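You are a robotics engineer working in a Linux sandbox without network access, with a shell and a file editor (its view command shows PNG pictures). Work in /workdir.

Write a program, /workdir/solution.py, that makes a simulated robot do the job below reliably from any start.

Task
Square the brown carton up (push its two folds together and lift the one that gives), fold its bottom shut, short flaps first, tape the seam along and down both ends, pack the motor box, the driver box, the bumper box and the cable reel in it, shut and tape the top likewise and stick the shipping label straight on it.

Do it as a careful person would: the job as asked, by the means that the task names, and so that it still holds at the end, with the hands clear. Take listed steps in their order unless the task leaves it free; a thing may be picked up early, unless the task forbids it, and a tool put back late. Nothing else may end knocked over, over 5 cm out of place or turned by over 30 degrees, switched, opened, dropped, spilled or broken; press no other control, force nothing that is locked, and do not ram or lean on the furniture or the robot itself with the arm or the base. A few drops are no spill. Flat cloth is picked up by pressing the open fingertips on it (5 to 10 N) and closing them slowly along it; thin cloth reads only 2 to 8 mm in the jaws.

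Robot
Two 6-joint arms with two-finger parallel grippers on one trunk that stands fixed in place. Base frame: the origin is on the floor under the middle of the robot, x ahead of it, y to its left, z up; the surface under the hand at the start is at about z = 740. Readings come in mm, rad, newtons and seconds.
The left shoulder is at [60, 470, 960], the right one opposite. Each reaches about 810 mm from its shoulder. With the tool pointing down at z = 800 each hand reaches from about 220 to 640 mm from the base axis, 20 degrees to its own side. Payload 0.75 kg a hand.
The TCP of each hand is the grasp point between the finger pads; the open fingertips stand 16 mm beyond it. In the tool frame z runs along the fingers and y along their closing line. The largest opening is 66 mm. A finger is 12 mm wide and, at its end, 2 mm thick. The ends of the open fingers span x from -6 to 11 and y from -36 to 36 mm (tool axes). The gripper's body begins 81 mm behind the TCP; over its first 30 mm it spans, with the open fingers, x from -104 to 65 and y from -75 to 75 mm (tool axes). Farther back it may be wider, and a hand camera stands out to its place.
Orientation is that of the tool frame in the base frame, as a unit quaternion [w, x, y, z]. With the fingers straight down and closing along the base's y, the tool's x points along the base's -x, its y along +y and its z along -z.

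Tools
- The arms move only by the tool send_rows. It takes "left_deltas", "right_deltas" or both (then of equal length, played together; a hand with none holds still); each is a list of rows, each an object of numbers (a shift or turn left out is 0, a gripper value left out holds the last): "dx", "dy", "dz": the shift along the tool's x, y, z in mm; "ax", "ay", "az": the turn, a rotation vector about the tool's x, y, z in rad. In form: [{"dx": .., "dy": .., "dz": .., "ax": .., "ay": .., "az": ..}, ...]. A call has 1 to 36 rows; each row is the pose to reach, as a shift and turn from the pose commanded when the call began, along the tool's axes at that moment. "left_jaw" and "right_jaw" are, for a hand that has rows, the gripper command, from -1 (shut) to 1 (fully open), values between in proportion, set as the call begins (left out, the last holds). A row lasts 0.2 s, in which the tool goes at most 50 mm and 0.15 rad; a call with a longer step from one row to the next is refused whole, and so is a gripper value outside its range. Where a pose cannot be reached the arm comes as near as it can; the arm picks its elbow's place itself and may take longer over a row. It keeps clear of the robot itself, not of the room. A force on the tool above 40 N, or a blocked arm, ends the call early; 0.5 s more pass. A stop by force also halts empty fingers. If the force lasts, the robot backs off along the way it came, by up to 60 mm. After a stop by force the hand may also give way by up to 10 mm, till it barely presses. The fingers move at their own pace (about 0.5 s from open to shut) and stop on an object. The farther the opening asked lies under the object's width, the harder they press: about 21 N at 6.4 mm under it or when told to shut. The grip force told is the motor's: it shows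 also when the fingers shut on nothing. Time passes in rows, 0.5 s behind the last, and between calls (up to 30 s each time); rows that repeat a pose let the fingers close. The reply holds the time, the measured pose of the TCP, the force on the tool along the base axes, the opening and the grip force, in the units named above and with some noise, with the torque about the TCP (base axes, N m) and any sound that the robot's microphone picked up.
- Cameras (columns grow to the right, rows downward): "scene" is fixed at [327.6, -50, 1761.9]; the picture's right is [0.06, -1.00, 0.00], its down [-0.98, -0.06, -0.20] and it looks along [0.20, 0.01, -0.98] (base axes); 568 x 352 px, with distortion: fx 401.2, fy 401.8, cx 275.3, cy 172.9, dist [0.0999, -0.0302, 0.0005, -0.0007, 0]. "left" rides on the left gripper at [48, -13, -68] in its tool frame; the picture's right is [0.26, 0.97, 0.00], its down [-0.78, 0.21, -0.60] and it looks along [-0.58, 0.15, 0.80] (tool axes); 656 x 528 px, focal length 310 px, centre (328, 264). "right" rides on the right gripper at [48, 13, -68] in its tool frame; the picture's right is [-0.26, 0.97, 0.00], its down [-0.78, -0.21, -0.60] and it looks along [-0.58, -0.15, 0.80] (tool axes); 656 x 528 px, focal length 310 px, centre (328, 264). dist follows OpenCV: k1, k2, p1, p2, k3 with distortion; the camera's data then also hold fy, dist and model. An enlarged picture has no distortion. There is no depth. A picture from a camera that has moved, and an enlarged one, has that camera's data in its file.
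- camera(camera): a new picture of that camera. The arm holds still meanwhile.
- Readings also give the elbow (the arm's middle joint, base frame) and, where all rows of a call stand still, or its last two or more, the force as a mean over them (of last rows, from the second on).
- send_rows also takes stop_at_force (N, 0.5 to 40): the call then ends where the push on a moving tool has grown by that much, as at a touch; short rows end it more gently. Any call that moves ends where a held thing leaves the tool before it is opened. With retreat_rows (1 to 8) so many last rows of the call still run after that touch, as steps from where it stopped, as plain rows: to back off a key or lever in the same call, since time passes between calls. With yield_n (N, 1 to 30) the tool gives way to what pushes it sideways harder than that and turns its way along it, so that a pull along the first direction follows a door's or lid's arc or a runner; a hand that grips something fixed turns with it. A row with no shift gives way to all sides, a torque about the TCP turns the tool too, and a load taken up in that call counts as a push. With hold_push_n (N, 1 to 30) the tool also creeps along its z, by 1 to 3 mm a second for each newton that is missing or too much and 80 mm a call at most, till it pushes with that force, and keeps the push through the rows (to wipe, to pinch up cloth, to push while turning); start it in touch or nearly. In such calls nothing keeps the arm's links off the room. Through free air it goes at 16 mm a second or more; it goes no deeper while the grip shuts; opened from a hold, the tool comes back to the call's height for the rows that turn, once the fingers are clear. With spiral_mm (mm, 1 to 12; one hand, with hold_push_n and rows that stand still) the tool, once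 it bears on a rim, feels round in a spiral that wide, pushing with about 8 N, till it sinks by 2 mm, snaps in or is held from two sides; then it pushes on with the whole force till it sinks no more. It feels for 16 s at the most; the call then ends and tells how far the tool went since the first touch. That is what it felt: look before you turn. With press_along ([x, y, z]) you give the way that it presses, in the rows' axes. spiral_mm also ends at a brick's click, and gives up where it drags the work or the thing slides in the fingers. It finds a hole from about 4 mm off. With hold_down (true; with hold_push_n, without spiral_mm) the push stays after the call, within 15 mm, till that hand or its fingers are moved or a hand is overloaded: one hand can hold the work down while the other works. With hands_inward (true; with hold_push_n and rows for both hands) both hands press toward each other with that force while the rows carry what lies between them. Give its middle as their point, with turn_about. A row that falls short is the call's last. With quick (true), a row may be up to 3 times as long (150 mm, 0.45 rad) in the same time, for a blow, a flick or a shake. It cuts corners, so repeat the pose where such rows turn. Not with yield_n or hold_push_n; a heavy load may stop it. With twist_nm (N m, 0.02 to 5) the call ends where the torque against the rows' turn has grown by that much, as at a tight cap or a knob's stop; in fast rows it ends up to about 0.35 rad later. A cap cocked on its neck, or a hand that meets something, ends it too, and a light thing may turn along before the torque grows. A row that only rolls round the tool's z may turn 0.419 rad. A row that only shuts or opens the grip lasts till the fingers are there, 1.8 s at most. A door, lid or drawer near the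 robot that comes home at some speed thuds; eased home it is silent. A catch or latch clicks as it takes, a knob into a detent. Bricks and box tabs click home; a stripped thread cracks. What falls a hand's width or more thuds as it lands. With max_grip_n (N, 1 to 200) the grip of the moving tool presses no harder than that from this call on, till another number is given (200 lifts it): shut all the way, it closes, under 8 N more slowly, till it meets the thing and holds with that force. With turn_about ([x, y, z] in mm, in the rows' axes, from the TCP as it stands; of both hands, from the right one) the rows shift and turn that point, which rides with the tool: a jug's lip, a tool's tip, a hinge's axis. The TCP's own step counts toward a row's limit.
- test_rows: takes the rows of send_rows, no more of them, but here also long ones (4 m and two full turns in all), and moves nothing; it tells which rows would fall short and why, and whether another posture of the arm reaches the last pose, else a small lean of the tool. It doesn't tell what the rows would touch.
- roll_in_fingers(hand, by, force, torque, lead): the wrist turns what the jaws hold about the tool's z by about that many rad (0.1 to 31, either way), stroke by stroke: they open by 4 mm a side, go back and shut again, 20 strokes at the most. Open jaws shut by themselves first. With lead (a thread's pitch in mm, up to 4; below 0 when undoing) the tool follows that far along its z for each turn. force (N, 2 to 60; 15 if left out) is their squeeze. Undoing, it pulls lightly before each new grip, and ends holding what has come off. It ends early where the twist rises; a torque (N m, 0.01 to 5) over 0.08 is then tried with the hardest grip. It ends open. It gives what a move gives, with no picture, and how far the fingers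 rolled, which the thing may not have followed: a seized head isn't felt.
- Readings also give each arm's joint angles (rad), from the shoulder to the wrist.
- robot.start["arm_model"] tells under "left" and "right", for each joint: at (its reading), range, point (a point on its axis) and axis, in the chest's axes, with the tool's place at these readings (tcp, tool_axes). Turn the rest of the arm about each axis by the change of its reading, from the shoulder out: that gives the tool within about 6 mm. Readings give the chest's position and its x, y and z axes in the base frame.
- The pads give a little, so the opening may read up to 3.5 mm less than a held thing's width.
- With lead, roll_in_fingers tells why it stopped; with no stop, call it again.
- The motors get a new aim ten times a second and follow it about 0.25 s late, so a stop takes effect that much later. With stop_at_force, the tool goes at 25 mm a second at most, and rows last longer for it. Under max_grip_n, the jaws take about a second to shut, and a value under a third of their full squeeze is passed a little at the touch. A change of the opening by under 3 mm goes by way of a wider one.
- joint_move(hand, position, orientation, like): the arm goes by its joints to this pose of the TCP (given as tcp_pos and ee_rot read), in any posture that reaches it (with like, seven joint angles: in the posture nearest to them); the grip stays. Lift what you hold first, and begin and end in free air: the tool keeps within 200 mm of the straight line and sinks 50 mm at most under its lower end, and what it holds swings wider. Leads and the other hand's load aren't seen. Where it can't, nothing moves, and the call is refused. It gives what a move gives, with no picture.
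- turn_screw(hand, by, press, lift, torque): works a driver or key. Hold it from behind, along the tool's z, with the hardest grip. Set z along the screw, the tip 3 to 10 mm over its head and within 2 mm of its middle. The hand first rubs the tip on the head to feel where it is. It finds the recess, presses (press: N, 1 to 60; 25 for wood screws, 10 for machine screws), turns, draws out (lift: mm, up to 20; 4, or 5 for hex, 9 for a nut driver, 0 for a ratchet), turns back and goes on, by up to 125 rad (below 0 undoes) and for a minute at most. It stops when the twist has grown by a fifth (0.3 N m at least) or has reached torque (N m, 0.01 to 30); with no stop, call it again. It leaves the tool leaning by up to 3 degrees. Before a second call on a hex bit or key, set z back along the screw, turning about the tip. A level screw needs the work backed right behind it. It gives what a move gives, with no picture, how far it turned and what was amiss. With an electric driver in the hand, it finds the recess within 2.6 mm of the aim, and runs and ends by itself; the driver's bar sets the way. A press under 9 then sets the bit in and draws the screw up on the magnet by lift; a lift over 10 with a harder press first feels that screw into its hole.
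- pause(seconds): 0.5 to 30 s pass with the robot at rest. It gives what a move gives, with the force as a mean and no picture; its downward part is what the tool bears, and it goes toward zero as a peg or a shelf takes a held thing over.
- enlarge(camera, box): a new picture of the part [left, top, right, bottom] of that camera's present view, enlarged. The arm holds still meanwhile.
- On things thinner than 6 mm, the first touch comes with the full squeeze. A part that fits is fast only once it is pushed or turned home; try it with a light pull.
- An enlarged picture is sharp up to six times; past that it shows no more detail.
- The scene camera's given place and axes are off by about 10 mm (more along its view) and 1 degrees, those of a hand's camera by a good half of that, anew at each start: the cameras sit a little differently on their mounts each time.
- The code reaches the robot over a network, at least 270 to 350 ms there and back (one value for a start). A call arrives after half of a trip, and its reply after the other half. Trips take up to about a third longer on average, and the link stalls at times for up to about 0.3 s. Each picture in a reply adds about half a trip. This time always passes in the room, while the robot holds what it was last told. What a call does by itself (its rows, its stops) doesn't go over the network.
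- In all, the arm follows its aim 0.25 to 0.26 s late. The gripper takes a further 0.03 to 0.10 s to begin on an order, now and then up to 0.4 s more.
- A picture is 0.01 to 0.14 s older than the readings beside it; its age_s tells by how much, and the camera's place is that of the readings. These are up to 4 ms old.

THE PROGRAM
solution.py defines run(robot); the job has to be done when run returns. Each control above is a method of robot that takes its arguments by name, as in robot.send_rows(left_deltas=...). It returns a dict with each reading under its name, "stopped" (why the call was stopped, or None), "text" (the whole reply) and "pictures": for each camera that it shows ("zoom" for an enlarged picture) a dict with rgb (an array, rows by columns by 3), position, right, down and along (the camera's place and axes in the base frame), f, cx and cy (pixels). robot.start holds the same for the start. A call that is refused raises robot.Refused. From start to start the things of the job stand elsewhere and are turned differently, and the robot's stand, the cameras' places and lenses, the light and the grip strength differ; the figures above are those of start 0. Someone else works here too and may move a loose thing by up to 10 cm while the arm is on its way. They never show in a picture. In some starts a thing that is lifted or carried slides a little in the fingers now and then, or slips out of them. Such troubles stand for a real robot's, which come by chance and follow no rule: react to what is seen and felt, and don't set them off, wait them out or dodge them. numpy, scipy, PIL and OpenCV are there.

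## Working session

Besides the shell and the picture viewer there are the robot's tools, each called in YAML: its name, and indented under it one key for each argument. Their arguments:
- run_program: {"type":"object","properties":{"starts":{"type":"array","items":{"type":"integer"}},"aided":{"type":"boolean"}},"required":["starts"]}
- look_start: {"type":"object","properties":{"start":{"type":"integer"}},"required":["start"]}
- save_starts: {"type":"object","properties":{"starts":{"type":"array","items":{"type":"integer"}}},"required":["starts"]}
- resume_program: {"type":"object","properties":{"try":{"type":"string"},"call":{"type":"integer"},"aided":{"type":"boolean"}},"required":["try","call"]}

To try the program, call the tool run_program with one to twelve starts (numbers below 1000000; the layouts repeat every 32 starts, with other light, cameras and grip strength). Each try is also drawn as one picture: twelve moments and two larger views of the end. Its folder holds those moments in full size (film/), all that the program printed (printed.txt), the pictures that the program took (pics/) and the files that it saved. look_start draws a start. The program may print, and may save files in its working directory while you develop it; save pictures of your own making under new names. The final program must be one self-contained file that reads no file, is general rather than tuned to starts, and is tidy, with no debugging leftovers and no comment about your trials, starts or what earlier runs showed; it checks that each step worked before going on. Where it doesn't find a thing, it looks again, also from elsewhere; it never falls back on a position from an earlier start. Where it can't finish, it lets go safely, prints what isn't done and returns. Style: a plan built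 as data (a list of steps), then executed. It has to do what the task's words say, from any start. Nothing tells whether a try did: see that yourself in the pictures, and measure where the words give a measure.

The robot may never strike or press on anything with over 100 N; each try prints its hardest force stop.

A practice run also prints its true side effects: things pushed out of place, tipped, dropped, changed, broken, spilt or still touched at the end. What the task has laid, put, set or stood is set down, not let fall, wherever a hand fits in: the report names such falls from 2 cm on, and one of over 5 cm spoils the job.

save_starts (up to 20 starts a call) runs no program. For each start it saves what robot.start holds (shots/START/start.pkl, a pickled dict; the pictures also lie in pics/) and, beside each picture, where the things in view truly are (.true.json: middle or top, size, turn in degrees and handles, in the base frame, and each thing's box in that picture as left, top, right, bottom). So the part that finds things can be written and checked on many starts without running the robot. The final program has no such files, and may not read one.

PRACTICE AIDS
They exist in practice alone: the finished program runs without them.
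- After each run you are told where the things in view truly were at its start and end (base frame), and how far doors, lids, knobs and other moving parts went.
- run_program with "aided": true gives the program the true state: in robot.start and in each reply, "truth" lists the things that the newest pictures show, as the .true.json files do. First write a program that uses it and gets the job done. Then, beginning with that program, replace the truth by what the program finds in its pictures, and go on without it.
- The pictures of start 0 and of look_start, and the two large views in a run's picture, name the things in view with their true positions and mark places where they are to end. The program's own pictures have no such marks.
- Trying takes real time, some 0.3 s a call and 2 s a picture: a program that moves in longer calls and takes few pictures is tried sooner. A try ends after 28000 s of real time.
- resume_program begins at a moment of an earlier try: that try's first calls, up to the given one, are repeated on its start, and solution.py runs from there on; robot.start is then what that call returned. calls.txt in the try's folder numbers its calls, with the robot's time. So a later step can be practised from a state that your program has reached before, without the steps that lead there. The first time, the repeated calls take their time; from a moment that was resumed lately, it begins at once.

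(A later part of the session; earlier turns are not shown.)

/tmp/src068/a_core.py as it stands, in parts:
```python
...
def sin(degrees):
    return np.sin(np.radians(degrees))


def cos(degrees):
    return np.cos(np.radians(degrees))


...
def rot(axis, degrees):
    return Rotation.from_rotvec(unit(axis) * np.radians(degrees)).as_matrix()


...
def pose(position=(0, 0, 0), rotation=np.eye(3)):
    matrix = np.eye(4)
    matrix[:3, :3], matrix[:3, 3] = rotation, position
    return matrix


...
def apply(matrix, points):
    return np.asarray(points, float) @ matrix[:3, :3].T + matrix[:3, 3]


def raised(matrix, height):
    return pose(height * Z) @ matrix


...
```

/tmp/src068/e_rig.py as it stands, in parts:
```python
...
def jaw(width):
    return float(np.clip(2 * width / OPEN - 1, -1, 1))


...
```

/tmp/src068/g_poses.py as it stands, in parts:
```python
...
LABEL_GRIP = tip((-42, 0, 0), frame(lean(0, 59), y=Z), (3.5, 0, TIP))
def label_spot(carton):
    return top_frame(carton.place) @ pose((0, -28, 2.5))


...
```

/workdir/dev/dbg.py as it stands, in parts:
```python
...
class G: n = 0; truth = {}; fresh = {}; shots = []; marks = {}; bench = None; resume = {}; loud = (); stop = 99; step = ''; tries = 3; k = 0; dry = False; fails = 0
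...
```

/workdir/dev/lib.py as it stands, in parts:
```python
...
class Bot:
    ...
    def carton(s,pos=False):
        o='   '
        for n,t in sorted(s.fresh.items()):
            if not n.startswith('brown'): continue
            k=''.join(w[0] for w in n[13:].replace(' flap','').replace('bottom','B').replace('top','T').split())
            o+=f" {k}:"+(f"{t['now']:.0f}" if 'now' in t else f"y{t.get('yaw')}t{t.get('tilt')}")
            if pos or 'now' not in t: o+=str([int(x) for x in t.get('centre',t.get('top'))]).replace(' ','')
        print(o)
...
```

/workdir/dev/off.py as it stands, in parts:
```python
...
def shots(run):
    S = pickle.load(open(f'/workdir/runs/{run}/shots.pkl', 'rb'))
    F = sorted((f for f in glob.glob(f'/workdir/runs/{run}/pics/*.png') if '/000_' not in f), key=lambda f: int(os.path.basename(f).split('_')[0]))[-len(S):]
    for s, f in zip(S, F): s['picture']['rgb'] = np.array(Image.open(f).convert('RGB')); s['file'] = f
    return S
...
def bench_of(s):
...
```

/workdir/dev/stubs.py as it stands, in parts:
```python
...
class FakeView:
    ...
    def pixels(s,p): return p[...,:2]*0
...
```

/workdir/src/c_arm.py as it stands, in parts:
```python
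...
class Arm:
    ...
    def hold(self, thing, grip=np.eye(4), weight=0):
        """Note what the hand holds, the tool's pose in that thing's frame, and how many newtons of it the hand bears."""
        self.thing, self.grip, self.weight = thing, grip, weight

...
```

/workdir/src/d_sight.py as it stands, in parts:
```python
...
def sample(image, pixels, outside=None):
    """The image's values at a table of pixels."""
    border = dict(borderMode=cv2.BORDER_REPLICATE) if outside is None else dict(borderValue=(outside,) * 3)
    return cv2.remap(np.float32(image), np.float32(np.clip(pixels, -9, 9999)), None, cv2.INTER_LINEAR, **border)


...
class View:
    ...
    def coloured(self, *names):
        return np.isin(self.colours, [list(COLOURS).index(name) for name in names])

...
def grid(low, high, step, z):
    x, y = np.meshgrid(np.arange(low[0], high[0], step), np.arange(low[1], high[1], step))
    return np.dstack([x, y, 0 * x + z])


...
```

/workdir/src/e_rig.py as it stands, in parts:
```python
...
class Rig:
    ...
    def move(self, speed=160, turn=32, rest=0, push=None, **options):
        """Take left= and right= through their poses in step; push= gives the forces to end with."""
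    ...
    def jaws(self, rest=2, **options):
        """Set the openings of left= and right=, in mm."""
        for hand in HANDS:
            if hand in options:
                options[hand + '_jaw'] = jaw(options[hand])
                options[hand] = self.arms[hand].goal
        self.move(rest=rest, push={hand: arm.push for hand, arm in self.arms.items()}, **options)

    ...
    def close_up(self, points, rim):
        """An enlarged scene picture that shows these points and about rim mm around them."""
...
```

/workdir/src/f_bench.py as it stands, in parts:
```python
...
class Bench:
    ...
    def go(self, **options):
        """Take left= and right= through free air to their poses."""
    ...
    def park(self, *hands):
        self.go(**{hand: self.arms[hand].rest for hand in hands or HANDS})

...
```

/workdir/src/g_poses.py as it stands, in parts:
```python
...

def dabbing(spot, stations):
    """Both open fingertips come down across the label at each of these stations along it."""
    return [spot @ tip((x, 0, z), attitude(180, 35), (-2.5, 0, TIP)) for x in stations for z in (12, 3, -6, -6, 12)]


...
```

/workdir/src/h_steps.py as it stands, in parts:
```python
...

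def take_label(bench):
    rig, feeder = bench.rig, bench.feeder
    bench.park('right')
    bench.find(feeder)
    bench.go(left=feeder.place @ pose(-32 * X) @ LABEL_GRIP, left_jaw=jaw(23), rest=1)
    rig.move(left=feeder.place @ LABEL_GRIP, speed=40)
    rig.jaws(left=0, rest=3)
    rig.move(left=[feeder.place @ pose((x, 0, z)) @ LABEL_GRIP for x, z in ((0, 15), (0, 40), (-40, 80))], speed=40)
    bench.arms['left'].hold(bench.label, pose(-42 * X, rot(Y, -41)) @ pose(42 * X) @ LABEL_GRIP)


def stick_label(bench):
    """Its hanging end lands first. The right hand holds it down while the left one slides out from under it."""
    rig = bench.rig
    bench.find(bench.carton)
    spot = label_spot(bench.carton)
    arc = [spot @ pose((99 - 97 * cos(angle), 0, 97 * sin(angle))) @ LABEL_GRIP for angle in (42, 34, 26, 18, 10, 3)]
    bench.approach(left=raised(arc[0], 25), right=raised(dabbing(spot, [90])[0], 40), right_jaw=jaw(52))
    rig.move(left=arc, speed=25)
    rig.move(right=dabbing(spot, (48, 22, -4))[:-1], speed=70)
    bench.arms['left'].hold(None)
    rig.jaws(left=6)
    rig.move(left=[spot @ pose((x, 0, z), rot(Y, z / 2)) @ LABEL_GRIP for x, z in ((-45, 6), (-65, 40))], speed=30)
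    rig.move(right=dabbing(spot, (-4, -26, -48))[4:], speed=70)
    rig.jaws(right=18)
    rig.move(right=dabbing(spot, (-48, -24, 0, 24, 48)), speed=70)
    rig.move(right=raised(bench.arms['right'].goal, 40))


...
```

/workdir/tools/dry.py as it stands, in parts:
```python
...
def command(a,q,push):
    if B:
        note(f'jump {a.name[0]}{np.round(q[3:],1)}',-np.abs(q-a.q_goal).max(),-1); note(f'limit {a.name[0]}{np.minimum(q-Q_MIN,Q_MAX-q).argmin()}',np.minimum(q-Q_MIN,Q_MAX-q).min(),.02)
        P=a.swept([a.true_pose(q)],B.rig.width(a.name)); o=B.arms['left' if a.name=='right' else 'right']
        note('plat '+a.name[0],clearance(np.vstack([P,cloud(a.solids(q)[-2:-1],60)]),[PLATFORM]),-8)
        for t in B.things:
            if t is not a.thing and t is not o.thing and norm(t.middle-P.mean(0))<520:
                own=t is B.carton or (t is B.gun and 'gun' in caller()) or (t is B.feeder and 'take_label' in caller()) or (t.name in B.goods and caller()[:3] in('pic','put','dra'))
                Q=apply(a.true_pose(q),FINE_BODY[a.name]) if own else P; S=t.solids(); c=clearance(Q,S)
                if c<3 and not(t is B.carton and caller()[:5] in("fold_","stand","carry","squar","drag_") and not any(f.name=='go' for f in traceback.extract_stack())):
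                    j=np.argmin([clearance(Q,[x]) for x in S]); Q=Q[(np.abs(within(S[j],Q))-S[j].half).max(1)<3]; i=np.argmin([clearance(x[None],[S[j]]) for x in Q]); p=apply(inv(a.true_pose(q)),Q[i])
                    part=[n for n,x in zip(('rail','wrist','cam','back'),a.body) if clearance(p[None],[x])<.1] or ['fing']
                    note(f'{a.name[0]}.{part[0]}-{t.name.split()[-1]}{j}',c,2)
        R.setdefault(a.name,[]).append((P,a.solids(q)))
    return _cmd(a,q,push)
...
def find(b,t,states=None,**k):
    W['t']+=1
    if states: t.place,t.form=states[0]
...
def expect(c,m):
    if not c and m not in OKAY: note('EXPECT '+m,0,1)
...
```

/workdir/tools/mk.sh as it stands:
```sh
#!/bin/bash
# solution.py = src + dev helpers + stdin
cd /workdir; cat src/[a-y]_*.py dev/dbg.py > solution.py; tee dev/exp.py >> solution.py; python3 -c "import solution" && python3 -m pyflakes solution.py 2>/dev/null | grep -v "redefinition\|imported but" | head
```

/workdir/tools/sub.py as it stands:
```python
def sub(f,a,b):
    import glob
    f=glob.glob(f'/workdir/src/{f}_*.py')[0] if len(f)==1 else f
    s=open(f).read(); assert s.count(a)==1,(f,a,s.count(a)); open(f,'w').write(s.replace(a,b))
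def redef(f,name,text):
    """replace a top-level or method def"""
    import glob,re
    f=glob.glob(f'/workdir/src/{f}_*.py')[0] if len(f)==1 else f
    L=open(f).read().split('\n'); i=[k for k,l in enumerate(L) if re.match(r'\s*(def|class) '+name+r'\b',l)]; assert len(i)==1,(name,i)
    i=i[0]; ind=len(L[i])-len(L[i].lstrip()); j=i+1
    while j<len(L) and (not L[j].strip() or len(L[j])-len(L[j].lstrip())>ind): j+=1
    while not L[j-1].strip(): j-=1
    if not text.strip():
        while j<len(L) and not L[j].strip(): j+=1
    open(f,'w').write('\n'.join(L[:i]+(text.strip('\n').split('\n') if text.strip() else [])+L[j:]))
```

```bash
cd /workdir; python3 - <<'E'
exec(open('tools/sub.py').read())
sub('g','''def dabbing(spot, stations):''','''def laying(spot, angle):
    """The hand with the label, which slopes down from it at about this angle."""
    return spot @ pose((99 - 97 * cos(angle), 0, 97 * sin(angle))) @ LABEL_GRIP


def dabbing(spot, stations):''')
redef('h','take_label','''
def take_label(bench):
    """Pinch the end that stands over the feeder's edge, peel it up and bring it over the carton."""
    rig, feeder, arm = bench.rig, bench.feeder, bench.arms['left']
    bench.park()
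    bench.find(feeder)
    bench.go(left=feeder.place @ pose(-32 * X) @ LABEL_GRIP, left_jaw=jaw(23), rest=1)
    rig.move(left=feeder.place @ LABEL_GRIP, speed=40)
    rig.jaws(left=0, rest=3)
    rig.move(left=[feeder.place @ pose((x, 0, z)) @ LABEL_GRIP for x, z in ((0, 15), (0, 40), (-40, 80))], speed=40)
    arm.hold(bench.label, pose(-42 * X, rot(Y, -41)) @ pose(42 * X) @ LABEL_GRIP)
    bench.go(left=raised(laying(label_spot(bench.carton), 42), 25))
    view = bench.close_up(feeder)
    if sample(view.coloured('dark'), view.pixels(apply(feeder.place, grid((-15, -30), (50, 31), 5, 0)))).mean() < 0.6:
        arm.hold(None)
    expect(arm.thing, 'the label has stayed on the feeder')
''')
sub('h','''    arc = [spot @ pose((99 - 97 * cos(angle), 0, 97 * sin(angle))) @ LABEL_GRIP for angle in (42, 34, 26, 18, 10, 3)]
''','''    arc = [laying(spot, angle) for angle in (42, 34, 26, 18, 10, 3)]
''')
E
grep -n "PIC" runs/068_start39/log.txt | tail -8; cat tools/show.py
```

```text
445:   PIC 103 n=342 scene glimpse:937
450:   PIC 104 n=346 scene glimpse:937
452:   PIC 105 n=347 right check_hold:949
482:   PIC 106 n=367 scene find_folded:1497
492:   PIC 107 n=374 scene take_label:1698
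499:   PIC 108 n=379 scene stick_label:1709
502:   PIC 109 n=381 scene glimpse:937
514:   PIC 110 n=391 scene look_over:1726
# show.py cols width run:pic[l] ...   (l = labels) with the fit as stored after the picture
exec(open('/workdir/dev/off.py').read())
ims=[]; C={}
for a in sys.argv[3:]:
    r,k=a.split(':'); r=sorted(glob.glob(f'/workdir/runs/{os.environ.get("N","*")}_start{r}'))[-1].split('/')[-1]
    if r not in C: C[r]=shots(r)
    n=int(k.rstrip('lp')); b,v=bench_of(C[r][n-1])
    if k[-1]=='l': ims.append(labels(v))
    elif k[-1]=='p': ims.append(v.rgb)
    else: ims.append(draw(v,b.things,1))
sheet(ims,int(sys.argv[1]),int(sys.argv[2]))
```

```bash
cd /workdir; N=068 python3 tools/show.py 4 330 39:107p 39:107l 39:108p 39:109p; python3 - <<'E'
exec(open('/workdir/dev/off.py').read())
for r in (39,41,44,46,47,51):
    S=shots(f'068_start{r}')
    o=[]
    for s in S[-4:]:
        b,v=bench_of(s); px=v.pixels(apply(b.feeder.place, grid((-15, -30), (50, 31), 5, 0)))
        o.append('%.2f/%.2f'%(sample(v.coloured('dark'),px,np.nan).mean(),sample(v.coloured('white'),px,np.nan).mean()))
    print(r,o)
E
```

```text
39 ['0.00/1.00', 'nan/nan', 'nan/nan', 'nan/nan']
41 ['0.00/1.00', '0.77/0.23', '1.00/0.00', '1.00/0.00']
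44 ['0.00/1.00', 'nan/nan', 'nan/nan', 'nan/nan']
46 ['0.00/1.00', '0.82/0.18', '1.00/0.00', '1.00/0.00']
47 ['0.00/1.00', '0.77/0.23', '1.00/0.00', '1.00/0.00']
51 ['0.00/1.00', 'nan/nan', 'nan/nan', 'nan/nan']
```

View /workdir/v/a.png

```text
The path /workdir/v/a.png does not exist. Please provide a valid path.
```

```bash
cd /workdir; grep -n "def sheet" -A8 dev/off.py; ls -la v | tail -5; ls -lat v/*.* | head -3
```

```text
20:def sheet(ims, cols, w, out='/workdir/v/a.png'):
21-    ims = [np.dstack([np.uint8(np.clip(i, 0, 1) * 255)] * 3) if i.ndim == 2 else i for i in ims]
22-    ims = [cv2.resize(i, (w, i.shape[0] * w // i.shape[1]), interpolation=cv2.INTER_AREA) for i in ims]
23-    rows = [ims[i:i + cols] for i in range(0, len(ims), cols)]
24-    W = np.zeros((sum(max(len(i) for i in r) for r in rows), w * cols, 3), np.uint8); y = 0
25-    for r in rows:
26-        for k, i in enumerate(r): W[y:y + len(i), k * w:k * w + w] = i
27-        y += max(len(i) for i in r)
28-    Image.fromarray(W).save(out)
drwxr-xr-x  2 agent agent    4096 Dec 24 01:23 .
drwxr-xr-x 11 agent agent    4096 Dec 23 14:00 ..
-rw-r--r--  1 agent agent 4551592 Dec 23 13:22 all0.png
-rw-r--r--  1 agent agent 4310525 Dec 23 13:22 all1.png
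-rw-r--r--  1 agent agent  764210 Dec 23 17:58 b.png
-rw-r--r-- 1 agent agent  764210 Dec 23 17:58 v/b.png
-rw-r--r-- 1 agent agent 4310525 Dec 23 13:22 v/all1.png
-rw-r--r-- 1 agent agent 4551592 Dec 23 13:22 v/all0.png
```

```bash
cd /workdir; grep -n "remove" dev/off.py; N=068 python3 tools/show.py 3 330 41:107p 41:108p 41:109p 2>&1 | tail -1; grep -n PIC runs/068_start41/log.txt | tail -4
```

```text
528:   PIC 112 n=391 scene take_label:1698
535:   PIC 113 n=396 scene stick_label:1709
538:   PIC 114 n=398 scene glimpse:937
550:   PIC 115 n=408 scene look_over:1726
```

```bash
cd /workdir; grep -n "a.png" dev/off.py; N=068 python3 tools/show.py 3 330 41:112p 41:113p 41:114p; ls v
```

```text
20:def sheet(ims, cols, w, out='/workdir/v/a.png'):
31:os.system('rm -f /workdir/v/a.png')
a.png
all0.png
all1.png
b.png
```

View /workdir/v/a.png

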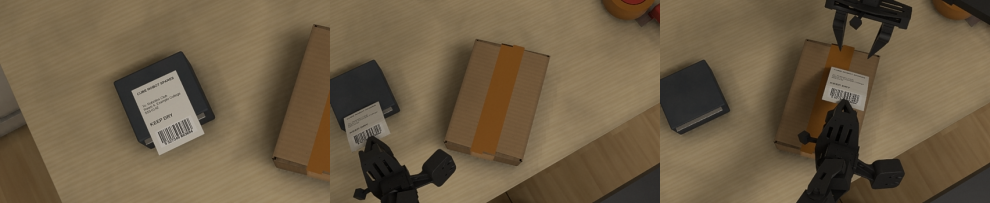

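```bash
cd /workdir; tools/mk.sh <<'E'
G.tries=5
E
(python3 tools/dry.py > /tmp/dry.txt 2>&1 &)
```

```text
(no output)
```

run_program:
  starts: [96,118,124,150,48,70,85,32,13,3,20,22]
  aided: true

```text
start 96: the program ran to its end; ended at 21 s after 7 calls; force stops 0; side effects: none; picture: runs/073_start96/film.png
truly, at the start (base frame, mm): brown carton middle [531.0, -189.0, 742.0], turned -88.0 degrees; motor box middle [410.0, 20.0, 759.0], turned -157.0 degrees; brown carton inside top [489.0, -190.0, 818.0], turned -88.0 degrees; driver box middle [425.0, 108.0, 751.0], turned 159.0 degrees; bumper box middle [428.0, 198.0, 756.0], turned 180.0 degrees; cable reel middle [541.0, 239.0, 757.0], turned 179.0 degrees; shipping label middle [655.0, 112.0, 815.0], turned -118.0 degrees; brown carton left bottom flap middle [447.0, -156.0, 748.0], turned to 0.0 degrees (shut 90.0, open 0.0); label feeder middle [678.0, 100.0, 777.0], turned -118.0 degrees; brown carton front bottom flap middle [445.0, -191.0, 742.0], turned to 0.0 degrees (shut 90.0, open 0.0); brown carton left wall middle [530.0, -154.0, 748.0], turned to 2.0 degrees (shut 90.0, open 0.0); brown carton back bottom flap middle [449.0, -341.0, 751.0], turned to 0.0 degrees (shut 90.0, open 0.0)
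truly, at the end (base frame, mm): brown carton middle [531.0, -189.0, 742.0], turned -88.0 degrees; motor box middle [410.0, 20.0, 759.0], turned -157.0 degrees; brown carton inside top [489.0, -190.0, 818.0], turned -88.0 degrees; driver box middle [425.0, 108.0, 751.0], turned 159.0 degrees; bumper box middle [428.0, 198.0, 756.0], turned 180.0 degrees; cable reel middle [541.0, 239.0, 757.0], turned 179.0 degrees; shipping label middle [655.0, 112.0, 815.0], turned -118.0 degrees; brown carton back bottom flap middle [449.0, -341.0, 751.0], turned to 0.0 degrees (shut 90.0, open 0.0); brown carton right bottom flap middle [454.0, -376.0, 744.0], turned to -0.0 degrees (shut 90.0, open 0.0); brown carton back wall middle [535.0, -339.0, 751.0], turned to 178.0 degrees (shut 90.0, open 0.0); brown carton front bottom flap middle [445.0, -191.0, 742.0], turned to 0.0 degrees (shut 90.0, open 0.0); brown carton left bottom flap middle [447.0, -156.0, 748.0], turned to 0.0 degrees (shut 90.0, open 0.0); brown carton left wall middle [530.0, -154.0, 748.0], turned to 2.0 degrees (shut 90.0, open 0.0); red tape gun middle [527.0, -537.0, 769.0], turned -3.0 degrees; brown carton back top flap middle [622.0, -336.0, 751.0], turned to 0.0 degrees (shut 90.0, open 0.0); brown carton front top flap middle [617.0, -186.0, 742.0], turned to 0.0 degrees (shut 90.0, open 0.0)
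truly, parts that move: brown carton left bottom flap turns from 90 (shut) to 0 (open) degrees: 0 at the start, 0 to 0 on the way, 0 at the end; brown carton front bottom flap turns from 90 (shut) to 0 (open) degrees: 0 at the start, 0 to 0 on the way, 0 at the end; brown carton left wall turns from 90 (shut) to 0 (open) degrees: 2 at the start, 2 to 2 on the way, 2 at the end; brown carton back bottom flap turns from 90 (shut) to 0 (open) degrees: 0 at the start, 0 to 0 on the way, 0 at the end; brown carton right bottom flap turns from 90 (shut) to 0 (open) degrees: -0 at the start, -0 to -0 on the way, -0 at the end; brown carton back wall turns from 90 (shut) to 0 (open) degrees: 178 at the start, 178 to 178 on the way, 178 at the end; brown carton back top flap turns from 90 (shut) to 0 (open) degrees: 0 at the start, 0 to 0 on the way, 0 at the end; brown carton front top flap turns from 90 (shut) to 0 (open) degrees: 0 at the start, 0 to 0 on the way, 0 at the end

start 118: the program ran to its end; ended at 22 s after 8 calls; force stops 0; side effects: none; picture: runs/073_start118/film.png
truly, at the start (base frame, mm): brown carton middle [438.0, -57.0, 742.0], turned -64.0 degrees; motor box middle [330.0, 149.0, 759.0], turned 17.0 degrees; brown carton inside top [400.0, -75.0, 818.0], turned -64.0 degrees; driver box middle [380.0, 348.0, 751.0], turned 107.0 degrees; bumper box middle [464.0, 144.0, 756.0], turned -104.0 degrees; cable reel middle [489.0, 270.0, 757.0], turned 36.0 degrees; shipping label middle [646.0, 190.0, 815.0], turned -67.0 degrees; brown carton left bottom flap middle [348.0, -61.0, 748.0], turned to 0.0 degrees (shut 90.0, open 0.0); brown carton front bottom flap middle [360.0, -94.0, 742.0], turned to 0.0 degrees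 (shut 90.0, open 0.0); brown carton left wall middle [423.0, -25.0, 748.0], turned to 2.0 degrees (shut 90.0, open 0.0); brown carton back bottom flap middle [425.0, -229.0, 751.0], turned to 0.0 degrees (shut 90.0, open 0.0); brown carton left top flap middle [497.0, 10.0, 748.0], turned to 0.0 degrees (shut 90.0, open 0.0); brown carton back wall middle [502.0, -192.0, 751.0], turned to 178.0 degrees (shut 90.0, open 0.0); brown carton right bottom flap middle [443.0, -259.0, 744.0], turned to -0.0 degrees (shut 90.0, open 0.0); brown carton front top flap middle [516.0, -20.0, 742.0], turned to 0.0 degrees (shut 90.0, open 0.0); label feeder middle [670.0, 200.0, 777.0], turned -67.0 degrees
truly, at the end (base frame, mm): brown carton middle [438.0, -57.0, 742.0], turned -64.0 degrees; motor box middle [330.0, 149.0, 759.0], turned 17.0 degrees; brown carton inside top [400.0, -75.0, 818.0], turned -64.0 degrees; driver box middle [380.0, 348.0, 751.0], turned 107.0 degrees; bumper box middle [464.0, 144.0, 756.0], turned -104.0 degrees; cable reel middle [489.0, 270.0, 757.0], turned 36.0 degrees; shipping label middle [646.0, 190.0, 815.0], turned -67.0 degrees; brown carton right bottom flap middle [443.0, -259.0, 744.0], turned to -0.0 degrees (shut 90.0, open 0.0); brown carton back bottom flap middle [425.0, -229.0, 751.0], turned to 0.0 degrees (shut 90.0, open 0.0); red tape gun middle [524.0, -427.0, 769.0], turned 3.0 degrees; brown carton back wall middle [502.0, -192.0, 751.0], turned to 178.0 degrees (shut 90.0, open 0.0); brown carton left wall middle [423.0, -25.0, 748.0], turned to 2.0 degrees (shut 90.0, open 0.0); brown carton left bottom flap middle [348.0, -61.0, 748.0], turned to 0.0 degrees (shut 90.0, open 0.0); brown carton left top flap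 middle [497.0, 10.0, 748.0], turned to 0.0 degrees (shut 90.0, open 0.0); brown carton front bottom flap middle [360.0, -94.0, 742.0], turned to 0.0 degrees (shut 90.0, open 0.0); brown carton front top flap middle [516.0, -20.0, 742.0], turned to 0.0 degrees (shut 90.0, open 0.0)
truly, parts that move: brown carton left bottom flap turns from 90 (shut) to 0 (open) degrees: 0 at the start, 0 to 0 on the way, 0 at the end; brown carton front bottom flap turns from 90 (shut) to 0 (open) degrees: 0 at the start, 0 to 0 on the way, 0 at the end; brown carton left wall turns from 90 (shut) to 0 (open) degrees: 2 at the start, 2 to 2 on the way, 2 at the end; brown carton back bottom flap turns from 90 (shut) to 0 (open) degrees: 0 at the start, 0 to 0 on the way, 0 at the end; brown carton left top flap turns from 90 (shut) to 0 (open) degrees: 0 at the start, 0 to 0 on the way, 0 at the end; brown carton back wall turns from 90 (shut) to 0 (open) degrees: 178 at the start, 178 to 178 on the way, 178 at the end; brown carton right bottom flap turns from 90 (shut) to 0 (open) degrees: -0 at the start, -0 to -0 on the way, -0 at the end; brown carton front top flap turns from 90 (shut) to 0 (open) degrees: 0 at the start, 0 to 0 on the way, 0 at the end

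start 124: the program ran to its end; ended at 20 s after 7 calls; force stops 0; side effects: none; picture: runs/073_start124/film.png
truly, at the start (base frame, mm): brown carton middle [470.0, -125.0, 742.0], turned -90.0 degrees; motor box middle [371.0, 107.0, 759.0], turned 176.0 degrees; brown carton inside top [428.0, -125.0, 818.0], turned -90.0 degrees; driver box middle [438.0, 267.0, 751.0], turned -28.0 degrees; bumper box middle [480.0, 108.0, 756.0], turned 7.0 degrees; cable reel middle [342.0, 211.0, 757.0], turned -28.0 degrees; shipping label middle [600.0, 100.0, 815.0], turned -90.0 degrees; brown carton front bottom flap middle [384.0, -125.0, 742.0], turned to 0.0 degrees (shut 90.0, open 0.0); brown carton left bottom flap middle [388.0, -90.0, 748.0], turned to 0.0 degrees (shut 90.0, open 0.0); brown carton back bottom flap middle [384.0, -275.0, 751.0], turned to 0.0 degrees (shut 90.0, open 0.0); brown carton left wall middle [470.0, -90.0, 748.0], turned to 2.0 degrees (shut 90.0, open 0.0); brown carton right bottom flap middle [388.0, -310.0, 744.0], turned to -0.0 degrees (shut 90.0, open 0.0); brown carton back wall middle [470.0, -275.0, 751.0], turned to 178.0 degrees (shut 90.0, open 0.0); brown carton right wall middle [470.0, -310.0, 744.0], turned to 2.0 degrees (shut 90.0, open 0.0); brown carton left top flap middle [552.0, -90.0, 748.0], turned to 0.0 degrees (shut 90.0, open 0.0); brown carton front top flap middle [556.0, -125.0, 742.0], turned to 0.0 degrees (shut 90.0, open 0.0)
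truly, at the end (base frame, mm): brown carton middle [470.0, -125.0, 742.0], turned -90.0 degrees; motor box middle [371.0, 107.0, 759.0], turned 176.0 degrees; brown carton inside top [428.0, -125.0, 818.0], turned -90.0 degrees; driver box middle [438.0, 267.0, 751.0], turned -28.0 degrees; bumper box middle [480.0, 108.0, 756.0], turned 7.0 degrees; cable reel middle [342.0, 211.0, 757.0], turned -28.0 degrees; shipping label middle [600.0, 100.0, 815.0], turned -90.0 degrees; brown carton right bottom flap middle [388.0, -310.0, 744.0], turned to -0.0 degrees (shut 90.0, open 0.0); brown carton back bottom flap middle [384.0, -275.0, 751.0], turned to 0.0 degrees (shut 90.0, open 0.0); brown carton right wall middle [470.0, -310.0, 744.0], turned to 2.0 degrees (shut 90.0, open 0.0); brown carton back wall middle [470.0, -275.0, 751.0], turned to 178.0 degrees (shut 90.0, open 0.0); brown carton right top flap middle [552.0, -310.0, 744.0], turned to -0.0 degrees (shut 90.0, open 0.0); brown carton back top flap middle [556.0, -275.0, 751.0], turned to 0.0 degrees (shut 90.0, open 0.0); brown carton front bottom flap middle [384.0, -125.0, 742.0], turned to 0.0 degrees (shut 90.0, open 0.0); brown carton left bottom flap middle [388.0, -90.0, 748.0], turned to 0.0 degrees (shut 90.0, open 0.0); red tape gun middle [504.0, -513.0, 769.0], turned 5.0 degrees
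truly, parts that move: brown carton front bottom flap turns from 90 (shut) to 0 (open) degrees: 0 at the start, 0 to 0 on the way, 0 at the end; brown carton left bottom flap turns from 90 (shut) to 0 (open) degrees: 0 at the start, 0 to 0 on the way, 0 at the end; brown carton back bottom flap turns from 90 (shut) to 0 (open) degrees: 0 at the start, 0 to 0 on the way, 0 at the end; brown carton left wall turns from 90 (shut) to 0 (open) degrees: 2 at the start, 2 to 2 on the way, 2 at the end; brown carton right bottom flap turns from 90 (shut) to 0 (open) degrees: -0 at the start, -0 to -0 on the way, -0 at the end; brown carton back wall turns from 90 (shut) to 0 (open) degrees: 178 at the start, 178 to 178 on the way, 178 at the end; brown carton right wall turns from 90 (shut) to 0 (open) degrees: 2 at the start, 2 to 2 on the way, 2 at the end; brown carton left top flap turns from 90 (shut) to 0 (open) degrees: 0 at the start, 0 to 0 on the way, 0 at the end

start 150: the program ran to its end; ended at 22 s after 7 calls; force stops 0; side effects: none; picture: runs/073_start150/film.png
truly, at the start (base frame, mm): brown carton middle [438.0, -57.0, 742.0], turned -64.0 degrees; motor box middle [330.0, 149.0, 759.0], turned 17.0 degrees; brown carton inside top [400.0, -75.0, 818.0], turned -64.0 degrees; driver box middle [380.0, 348.0, 751.0], turned 107.0 degrees; bumper box middle [464.0, 144.0, 756.0], turned -104.0 degrees; cable reel middle [489.0, 270.0, 757.0], turned 36.0 degrees; shipping label middle [646.0, 190.0, 815.0], turned -67.0 degrees; brown carton left bottom flap middle [348.0, -61.0, 748.0], turned to 0.0 degrees (shut 90.0, open 0.0); brown carton front bottom flap middle [360.0, -94.0, 742.0], turned to 0.0 degrees (shut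 90.0, open 0.0); brown carton left wall middle [423.0, -25.0, 748.0], turned to 2.0 degrees (shut 90.0, open 0.0); brown carton left top flap middle [497.0, 10.0, 748.0], turned to 0.0 degrees (shut 90.0, open 0.0); brown carton back bottom flap middle [425.0, -229.0, 751.0], turned to 0.0 degrees (shut 90.0, open 0.0); brown carton front top flap middle [516.0, -20.0, 742.0], turned to 0.0 degrees (shut 90.0, open 0.0); label feeder middle [670.0, 200.0, 777.0], turned -67.0 degrees; brown carton back wall middle [502.0, -192.0, 751.0], turned to 178.0 degrees (shut 90.0, open 0.0); brown carton back top flap middle [580.0, -155.0, 751.0], turned to 0.0 degrees (shut 90.0, open 0.0)
truly, at the end (base frame, mm): brown carton middle [438.0, -57.0, 742.0], turned -64.0 degrees; motor box middle [330.0, 149.0, 759.0], turned 17.0 degrees; brown carton inside top [400.0, -75.0, 818.0], turned -64.0 degrees; driver box middle [380.0, 348.0, 751.0], turned 107.0 degrees; bumper box middle [464.0, 144.0, 756.0], turned -104.0 degrees; cable reel middle [489.0, 270.0, 757.0], turned 36.0 degrees; shipping label middle [646.0, 190.0, 815.0], turned -67.0 degrees; brown carton right bottom flap middle [443.0, -259.0, 744.0], turned to -0.0 degrees (shut 90.0, open 0.0); brown carton back bottom flap middle [425.0, -229.0, 751.0], turned to 0.0 degrees (shut 90.0, open 0.0); red tape gun middle [524.0, -427.0, 769.0], turned 3.0 degrees; brown carton back wall middle [502.0, -192.0, 751.0], turned to 178.0 degrees (shut 90.0, open 0.0); brown carton left wall middle [423.0, -25.0, 748.0], turned to 2.0 degrees (shut 90.0, open 0.0); brown carton left bottom flap middle [348.0, -61.0, 748.0], turned to 0.0 degrees (shut 90.0, open 0.0); brown carton left top flap middle [497.0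, 10.0, 748.0], turned to 0.0 degrees (shut 90.0, open 0.0); brown carton front bottom flap middle [360.0, -94.0, 742.0], turned to 0.0 degrees (shut 90.0, open 0.0); brown carton front top flap middle [516.0, -20.0, 742.0], turned to 0.0 degrees (shut 90.0, open 0.0)
truly, parts that move: brown carton left bottom flap turns from 90 (shut) to 0 (open) degrees: 0 at the start, 0 to 0 on the way, 0 at the end; brown carton front bottom flap turns from 90 (shut) to 0 (open) degrees: 0 at the start, 0 to 0 on the way, 0 at the end; brown carton left wall turns from 90 (shut) to 0 (open) degrees: 2 at the start, 2 to 2 on the way, 2 at the end; brown carton left top flap turns from 90 (shut) to 0 (open) degrees: 0 at the start, 0 to 0 on the way, 0 at the end; brown carton back bottom flap turns from 90 (shut) to 0 (open) degrees: 0 at the start, 0 to 0 on the way, 0 at the end; brown carton front top flap turns from 90 (shut) to 0 (open) degrees: 0 at the start, 0 to 0 on the way, 0 at the end; brown carton back wall turns from 90 (shut) to 0 (open) degrees: 178 at the start, 178 to 178 on the way, 178 at the end; brown carton back top flap turns from 90 (shut) to 0 (open) degrees: 0 at the start, 0 to 0 on the way, 0 at the end

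start 48: the program ran to its end; ended at 17 s after 7 calls; force stops 0; side effects: none; picture: runs/073_start48/film.png
truly, at the start (base frame, mm): brown carton middle [484.0, -92.0, 742.0], turned -82.0 degrees; motor box middle [455.0, 283.0, 759.0], turned -120.0 degrees; brown carton inside top [443.0, -97.0, 818.0], turned -82.0 degrees; driver box middle [343.0, 216.0, 751.0], turned -173.0 degrees; bumper box middle [425.0, 89.0, 756.0], turned -88.0 degrees; cable reel middle [518.0, 178.0, 757.0], turned -144.0 degrees; shipping label middle [639.0, 117.0, 815.0], turned -73.0 degrees; brown carton left bottom flap middle [398.0, -68.0, 748.0], turned to 0.0 degrees (shut 90.0, open 0.0); brown carton front bottom flap middle [399.0, -104.0, 742.0], turned to 0.0 degrees (shut 90.0, open 0.0); brown carton back bottom flap middle [420.0, -252.0, 751.0], turned to 0.0 degrees (shut 90.0, open 0.0); brown carton left wall middle [480.0, -57.0, 748.0], turned to 2.0 degrees (shut 90.0, open 0.0); brown carton back wall middle [505.0, -240.0, 751.0], turned to 178.0 degrees (shut 90.0, open 0.0); brown carton left top flap middle [561.0, -46.0, 748.0], turned to 0.0 degrees (shut 90.0, open 0.0); brown carton front top flap middle [570.0, -80.0, 742.0], turned to 0.0 degrees (shut 90.0, open 0.0); brown carton back top flap middle [591.0, -228.0, 751.0], turned to 0.0 degrees (shut 90.0, open 0.0); label feeder middle [663.0, 125.0, 777.0], turned -73.0 degrees
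truly, at the end (base frame, mm): brown carton middle [484.0, -92.0, 742.0], turned -82.0 degrees; motor box middle [455.0, 283.0, 759.0], turned -120.0 degrees; brown carton inside top [443.0, -97.0, 818.0], turned -82.0 degrees; driver box middle [343.0, 216.0, 751.0], turned -173.0 degrees; bumper box middle [425.0, 89.0, 756.0], turned -88.0 degrees; cable reel middle [518.0, 178.0, 757.0], turned -144.0 degrees; shipping label middle [639.0, 117.0, 815.0], turned -73.0 degrees; brown carton right bottom flap middle [428.0, -286.0, 744.0], turned to -0.0 degrees (shut 90.0, open 0.0); brown carton back bottom flap middle [420.0, -252.0, 751.0], turned to 0.0 degrees (shut 90.0, open 0.0); brown carton right wall middle [510.0, -275.0, 744.0], turned to 2.0 degrees (shut 90.0, open 0.0); brown carton back wall middle [505.0, -240.0, 751.0], turned to 178.0 degrees (shut 90.0, open 0.0); brown carton left bottom flap middle [398.0, -68.0, 748.0], turned to 0.0 degrees (shut 90.0, open 0.0); red tape gun middle [491.0, -529.0, 769.0], turned -2.0 degrees; brown carton front bottom flap middle [399.0, -104.0, 742.0], turned to 0.0 degrees (shut 90.0, open 0.0); brown carton right top flap middle [592.0, -264.0, 744.0], turned to -0.0 degrees (shut 90.0, open 0.0); brown carton left wall middle [480.0, -57.0, 748.0], turned to 2.0 degrees (shut 90.0, open 0.0)
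truly, parts that move: brown carton left bottom flap turns from 90 (shut) to 0 (open) degrees: 0 at the start, 0 to 0 on the way, 0 at the end; brown carton front bottom flap turns from 90 (shut) to 0 (open) degrees: 0 at the start, 0 to 0 on the way, 0 at the end; brown carton back bottom flap turns from 90 (shut) to 0 (open) degrees: 0 at the start, 0 to 0 on the way, 0 at the end; brown carton left wall turns from 90 (shut) to 0 (open) degrees: 2 at the start, 2 to 2 on the way, 2 at the end; brown carton back wall turns from 90 (shut) to 0 (open) degrees: 178 at the start, 178 to 178 on the way, 178 at the end; brown carton left top flap turns from 90 (shut) to 0 (open) degrees: 0 at the start, 0 to 0 on the way, 0 at the end; brown carton front top flap turns from 90 (shut) to 0 (open) degrees: 0 at the start, 0 to 0 on the way, 0 at the end; brown carton back top flap turns from 90 (shut) to 0 (open) degrees: 0 at the start, 0 to 0 on the way, 0 at the end

start 70: the program ran to its end; ended at 18 s after 7 calls; force stops 0; side effects: none; picture: runs/073_start70/film.png
truly, at the start (base frame, mm): brown carton middle [392.0, -237.0, 742.0], turned -98.0 degrees; motor box middle [355.0, -3.0, 759.0], turned 9.0 degrees; brown carton inside top [350.0, -231.0, 818.0], turned -98.0 degrees; driver box middle [383.0, 123.0, 751.0], turned -131.0 degrees; bumper box middle [607.0, -77.0, 756.0], turned -29.0 degrees; cable reel middle [438.0, -67.0, 757.0], turned 155.0 degrees; shipping label middle [499.0, 78.0, 815.0], turned -87.0 degrees; brown carton back wall middle [372.0, -385.0, 751.0], turned to 178.0 degrees (shut 90.0, open 0.0); brown carton left wall middle [397.0, -202.0, 748.0], turned to 2.0 degrees (shut 90.0, open 0.0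); brown carton back top flap middle [458.0, -397.0, 751.0], turned to 0.0 degrees (shut 90.0, open 0.0); brown carton front top flap middle [477.0, -248.0, 742.0], turned to 0.0 degrees (shut 90.0, open 0.0); brown carton left top flap middle [478.0, -213.0, 748.0], turned to 0.0 degrees (shut 90.0, open 0.0); brown carton back bottom flap middle [287.0, -374.0, 751.0], turned to 0.0 degrees (shut 90.0, open 0.0); brown carton front bottom flap middle [306.0, -225.0, 742.0], turned to 0.0 degrees (shut 90.0, open 0.0); brown carton left bottom flap middle [315.0, -191.0, 748.0], turned to 0.0 degrees (shut 90.0, open 0.0); label feeder middle [525.0, 79.0, 777.0], turned -87.0 degrees
truly, at the end (base frame, mm): brown carton middle [392.0, -237.0, 742.0], turned -98.0 degrees; motor box middle [355.0, -3.0, 759.0], turned 9.0 degrees; brown carton inside top [350.0, -231.0, 818.0], turned -98.0 degrees; driver box middle [383.0, 123.0, 751.0], turned -131.0 degrees; bumper box middle [607.0, -77.0, 756.0], turned -29.0 degrees; cable reel middle [438.0, -67.0, 757.0], turned 155.0 degrees; shipping label middle [499.0, 78.0, 815.0], turned -87.0 degrees; brown carton back wall middle [372.0, -385.0, 751.0], turned to 178.0 degrees (shut 90.0, open 0.0); brown carton back bottom flap middle [287.0, -374.0, 751.0], turned to 0.0 degrees (shut 90.0, open 0.0); brown carton back top flap middle [458.0, -397.0, 751.0], turned to 0.0 degrees (shut 90.0, open 0.0); brown carton front bottom flap middle [306.0, -225.0, 742.0], turned to 0.0 degrees (shut 90.0, open 0.0); brown carton left wall middle [397.0, -202.0, 748.0], turned to 2.0 degrees (shut 90.0, open 0.0); brown carton left bottom flap middle [315.0, -191.0, 748.0], turned to 0.0 degrees (shut 90.0, open 0.0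); brown carton front top flap middle [477.0, -248.0, 742.0], turned to 0.0 degrees (shut 90.0, open 0.0); brown carton left top flap middle [478.0, -213.0, 748.0], turned to 0.0 degrees (shut 90.0, open 0.0); label feeder middle [525.0, 79.0, 777.0], turned -87.0 degrees
truly, parts that move: brown carton back wall turns from 90 (shut) to 0 (open) degrees: 178 at the start, 178 to 178 on the way, 178 at the end; brown carton left wall turns from 90 (shut) to 0 (open) degrees: 2 at the start, 2 to 2 on the way, 2 at the end; brown carton back top flap turns from 90 (shut) to 0 (open) degrees: 0 at the start, 0 to 0 on the way, 0 at the end; brown carton front top flap turns from 90 (shut) to 0 (open) degrees: 0 at the start, 0 to 0 on the way, 0 at the end; brown carton left top flap turns from 90 (shut) to 0 (open) degrees: 0 at the start, 0 to 0 on the way, 0 at the end; brown carton back bottom flap turns from 90 (shut) to 0 (open) degrees: 0 at the start, 0 to 0 on the way, 0 at the end; brown carton front bottom flap turns from 90 (shut) to 0 (open) degrees: 0 at the start, 0 to 0 on the way, 0 at the end; brown carton left bottom flap turns from 90 (shut) to 0 (open) degrees: 0 at the start, 0 to 0 on the way, 0 at the end

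start 85: the program ran to its end; ended at 16 s after 7 calls; force stops 0; side effects: none; picture: runs/073_start85/film.png
truly, at the start (base frame, mm): brown carton middle [406.0, -153.0, 742.0], turned -61.0 degrees; motor box middle [339.0, 78.0, 759.0], turned -15.0 degrees; brown carton inside top [369.0, -174.0, 818.0], turned -61.0 degrees; driver box middle [386.0, 276.0, 751.0], turned 25.0 degrees; bumper box middle [614.0, -43.0, 756.0], turned 69.0 degrees; cable reel middle [448.0, 54.0, 757.0], turned 92.0 degrees; shipping label middle [646.0, 94.0, 815.0], turned -90.0 degrees; brown carton left bottom flap middle [317.0, -163.0, 748.0], turned to 0.0 degrees (shut 90.0, open 0.0); brown carton left wall middle [389.0, -123.0, 748.0], turned to 2.0 degrees (shut 90.0, open 0.0); brown carton front bottom flap middle [331.0, -196.0, 742.0], turned to 0.0 degrees (shut 90.0, open 0.0); brown carton left top flap middle [461.0, -82.0, 748.0], turned to 0.0 degrees (shut 90.0, open 0.0); brown carton front top flap middle [481.0, -111.0, 742.0], turned to 0.0 degrees (shut 90.0, open 0.0); brown carton back bottom flap middle [405.0, -326.0, 751.0], turned to 0.0 degrees (shut 90.0, open 0.0); brown carton back wall middle [480.0, -284.0, 751.0], turned to 178.0 degrees (shut 90.0, open 0.0); brown carton back top flap middle [555.0, -241.0, 751.0], turned to 0.0 degrees (shut 90.0, open 0.0); label feeder middle [672.0, 94.0, 777.0], turned -90.0 degrees
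truly, at the end (base frame, mm): brown carton middle [406.0, -153.0, 742.0], turned -61.0 degrees; motor box middle [339.0, 78.0, 759.0], turned -15.0 degrees; brown carton inside top [369.0, -174.0, 818.0], turned -61.0 degrees; driver box middle [386.0, 276.0, 751.0], turned 25.0 degrees; bumper box middle [614.0, -43.0, 756.0], turned 69.0 degrees; cable reel middle [448.0, 54.0, 757.0], turned 92.0 degrees; shipping label middle [646.0, 94.0, 815.0], turned -90.0 degrees; brown carton back bottom flap middle [405.0, -326.0, 751.0], turned to 0.0 degrees (shut 90.0, open 0.0); brown carton back wall middle [480.0, -284.0, 751.0], turned to 178.0 degrees (shut 90.0, open 0.0); brown carton front bottom flap middle [331.0, -196.0, 742.0], turned to 0.0 degrees (shut 90.0, open 0.0); brown carton left bottom flap middle [317.0, -163.0, 748.0], turned to 0.0 degrees (shut 90.0, open 0.0); brown carton back top flap middle [555.0, -241.0, 751.0], turned to 0.0 degrees (shut 90.0, open 0.0); brown carton left wall middle [389.0, -123.0, 748.0], turned to 2.0 degrees (shut 90.0, open 0.0); red tape gun middle [533.0, -525.0, 769.0], turned 31.0 degrees; brown carton left top flap middle [461.0, -82.0, 748.0], turned to 0.0 degrees (shut 90.0, open 0.0); brown carton front top flap middle [481.0, -111.0, 742.0], turned to 0.0 degrees (shut 90.0, open 0.0)
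truly, parts that move: brown carton left bottom flap turns from 90 (shut) to 0 (open) degrees: 0 at the start, 0 to 0 on the way, 0 at the end; brown carton left wall turns from 90 (shut) to 0 (open) degrees: 2 at the start, 2 to 2 on the way, 2 at the end; brown carton front bottom flap turns from 90 (shut) to 0 (open) degrees: 0 at the start, 0 to 0 on the way, 0 at the end; brown carton left top flap turns from 90 (shut) to 0 (open) degrees: 0 at the start, 0 to 0 on the way, 0 at the end; brown carton front top flap turns from 90 (shut) to 0 (open) degrees: 0 at the start, 0 to 0 on the way, 0 at the end; brown carton back bottom flap turns from 90 (shut) to 0 (open) degrees: 0 at the start, 0 to 0 on the way, 0 at the end; brown carton back wall turns from 90 (shut) to 0 (open) degrees: 178 at the start, 178 to 178 on the way, 178 at the end; brown carton back top flap turns from 90 (shut) to 0 (open) degrees: 0 at the start, 0 to 0 on the way, 0 at the end

start 32: the program ran to its end; ended at 16 s after 7 calls; force stops 0; side effects: none; picture: runs/073_start32/film.png
truly, at the start (base frame, mm): motor box middle [410.0, 20.0, 759.0], turned -157.0 degrees; brown carton inside top [489.0, -190.0, 818.0], turned -88.0 degrees; driver box middle [425.0, 108.0, 751.0], turned 159.0 degrees; bumper box middle [428.0, 198.0, 756.0], turned 180.0 degrees; cable reel middle [541.0, 239.0, 757.0], turned 179.0 degrees; shipping label middle [655.0, 112.0, 815.0], turned -118.0 degrees; brown carton left bottom flap middle [447.0, -156.0, 748.0], turned to 0.0 degrees (shut 90.0, open 0.0); brown carton front bottom flap middle [445.0, -191.0, 742.0], turned to 0.0 degrees (shut 90.0, open 0.0); brown carton left wall middle [530.0, -154.0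, 748.0], turned to 2.0 degrees (shut 90.0, open 0.0); brown carton back bottom flap middle [449.0, -341.0, 751.0], turned to 0.0 degrees (shut 90.0, open 0.0); brown carton left top flap middle [612.0, -151.0, 748.0], turned to 0.0 degrees (shut 90.0, open 0.0); brown carton back wall middle [535.0, -339.0, 751.0], turned to 178.0 degrees (shut 90.0, open 0.0); brown carton front top flap middle [617.0, -186.0, 742.0], turned to 0.0 degrees (shut 90.0, open 0.0); brown carton back top flap middle [622.0, -336.0, 751.0], turned to 0.0 degrees (shut 90.0, open 0.0); label feeder middle [678.0, 100.0, 777.0], turned -118.0 degrees
truly, at the end (base frame, mm): brown carton middle [531.0, -189.0, 742.0], turned -88.0 degrees; motor box middle [410.0, 20.0, 759.0], turned -157.0 degrees; brown carton inside top [489.0, -190.0, 818.0], turned -88.0 degrees; driver box middle [425.0, 108.0, 751.0], turned 159.0 degrees; bumper box middle [428.0, 198.0, 756.0], turned 180.0 degrees; cable reel middle [541.0, 239.0, 757.0], turned 179.0 degrees; shipping label middle [655.0, 112.0, 815.0], turned -118.0 degrees; brown carton back bottom flap middle [449.0, -341.0, 751.0], turned to 0.0 degrees (shut 90.0, open 0.0); brown carton right bottom flap middle [454.0, -376.0, 744.0], turned to -0.0 degrees (shut 90.0, open 0.0); brown carton back wall middle [535.0, -339.0, 751.0], turned to 178.0 degrees (shut 90.0, open 0.0); brown carton front bottom flap middle [445.0, -191.0, 742.0], turned to 0.0 degrees (shut 90.0, open 0.0); brown carton left bottom flap middle [447.0, -156.0, 748.0], turned to 0.0 degrees (shut 90.0, open 0.0); brown carton left wall middle [530.0, -154.0, 748.0], turned to 2.0 degrees (shut 90.0, open 0.0); brown carton back top flap middle [622.0, -336.0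, 751.0], turned to 0.0 degrees (shut 90.0, open 0.0); red tape gun middle [527.0, -537.0, 769.0], turned -3.0 degrees; brown carton front top flap middle [617.0, -186.0, 742.0], turned to 0.0 degrees (shut 90.0, open 0.0)
truly, parts that move: brown carton left bottom flap turns from 90 (shut) to 0 (open) degrees: 0 at the start, 0 to 0 on the way, 0 at the end; brown carton front bottom flap turns from 90 (shut) to 0 (open) degrees: 0 at the start, 0 to 0 on the way, 0 at the end; brown carton left wall turns from 90 (shut) to 0 (open) degrees: 2 at the start, 2 to 2 on the way, 2 at the end; brown carton back bottom flap turns from 90 (shut) to 0 (open) degrees: 0 at the start, 0 to 0 on the way, 0 at the end; brown carton left top flap turns from 90 (shut) to 0 (open) degrees: 0 at the start, 0 to 0 on the way, 0 at the end; brown carton back wall turns from 90 (shut) to 0 (open) degrees: 178 at the start, 178 to 178 on the way, 178 at the end; brown carton front top flap turns from 90 (shut) to 0 (open) degrees: 0 at the start, 0 to 0 on the way, 0 at the end; brown carton back top flap turns from 90 (shut) to 0 (open) degrees: 0 at the start, 0 to 0 on the way, 0 at the end

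start 13: the program ran to its end; ended at 17 s after 7 calls; force stops 0; side effects: none; picture: runs/073_start13/film.png
truly, at the start (base frame, mm): brown carton middle [469.0, -71.0, 742.0], turned -79.0 degrees; motor box middle [412.0, 168.0, 759.0], turned -177.0 degrees; brown carton inside top [428.0, -78.0, 818.0], turned -79.0 degrees; driver box middle [528.0, 319.0, 751.0], turned 66.0 degrees; bumper box middle [531.0, 220.0, 756.0], turned -152.0 degrees; cable reel middle [529.0, 114.0, 757.0], turned 119.0 degrees; shipping label middle [683.0, 199.0, 815.0], turned -113.0 degrees; brown carton left bottom flap middle [382.0, -51.0, 748.0], turned to 0.0 degrees (shut 90.0, open 0.0); brown carton front bottom flap middle [384.0, -87.0, 742.0], turned to 0.0 degrees (shut 90.0, open 0.0); brown carton left wall middle [463.0, -36.0, 748.0], turned to 2.0 degrees (shut 90.0, open 0.0); brown carton back bottom flap middle [412.0, -234.0, 751.0], turned to 0.0 degrees (shut 90.0, open 0.0); brown carton back wall middle [497.0, -218.0, 751.0], turned to 178.0 degrees (shut 90.0, open 0.0); brown carton left top flap middle [544.0, -21.0, 748.0], turned to 0.0 degrees (shut 90.0, open 0.0); brown carton front top flap middle [554.0, -55.0, 742.0], turned to 0.0 degrees (shut 90.0, open 0.0); brown carton back top flap middle [582.0, -202.0, 751.0], turned to 0.0 degrees (shut 90.0, open 0.0); label feeder middle [707.0, 189.0, 777.0], turned -113.0 degrees
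truly, at the end (base frame, mm): brown carton middle [469.0, -71.0, 742.0], turned -79.0 degrees; motor box middle [412.0, 168.0, 759.0], turned -177.0 degrees; brown carton inside top [428.0, -78.0, 818.0], turned -79.0 degrees; driver box middle [528.0, 319.0, 751.0], turned 66.0 degrees; bumper box middle [531.0, 220.0, 756.0], turned -152.0 degrees; cable reel middle [529.0, 114.0, 757.0], turned 119.0 degrees; shipping label middle [683.0, 199.0, 815.0], turned -113.0 degrees; brown carton right bottom flap middle [422.0, -268.0, 744.0], turned to -0.0 degrees (shut 90.0, open 0.0); brown carton back bottom flap middle [412.0, -234.0, 751.0], turned to 0.0 degrees (shut 90.0, open 0.0); brown carton right wall middle [503.0, -253.0, 744.0], turned to 2.0 degrees (shut 90.0, open 0.0); brown carton back wall middle [497.0, -218.0, 751.0], turned to 178.0 degrees (shut 90.0, open 0.0); brown carton left bottom flap middle [382.0, -51.0, 748.0], turned to 0.0 degrees (shut 90.0, open 0.0); brown carton left wall middle [463.0, -36.0, 748.0], turned to 2.0 degrees (shut 90.0, open 0.0); brown carton front bottom flap middle [384.0, -87.0, 742.0], turned to 0.0 degrees (shut 90.0, open 0.0); brown carton right top flap middle [584.0, -237.0, 744.0], turned to -0.0 degrees (shut 90.0, open 0.0); red tape gun middle [555.0, -492.0, 769.0], turned -1.0 degrees
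truly, parts that move: brown carton left bottom flap turns from 90 (shut) to 0 (open) degrees: 0 at the start, 0 to 0 on the way, 0 at the end; brown carton front bottom flap turns from 90 (shut) to 0 (open) degrees: 0 at the start, 0 to 0 on the way, 0 at the end; brown carton left wall turns from 90 (shut) to 0 (open) degrees: 2 at the start, 2 to 2 on the way, 2 at the end; brown carton back bottom flap turns from 90 (shut) to 0 (open) degrees: 0 at the start, 0 to 0 on the way, 0 at the end; brown carton back wall turns from 90 (shut) to 0 (open) degrees: 178 at the start, 178 to 178 on the way, 178 at the end; brown carton left top flap turns from 90 (shut) to 0 (open) degrees: 0 at the start, 0 to 0 on the way, 0 at the end; brown carton front top flap turns from 90 (shut) to 0 (open) degrees: 0 at the start, 0 to 0 on the way, 0 at the end; brown carton back top flap turns from 90 (shut) to 0 (open) degrees: 0 at the start, 0 to 0 on the way, 0 at the end

start 3: the program ran to its end; ended at 16 s after 7 calls; force stops 0; side effects: none; picture: runs/073_start3/film.png
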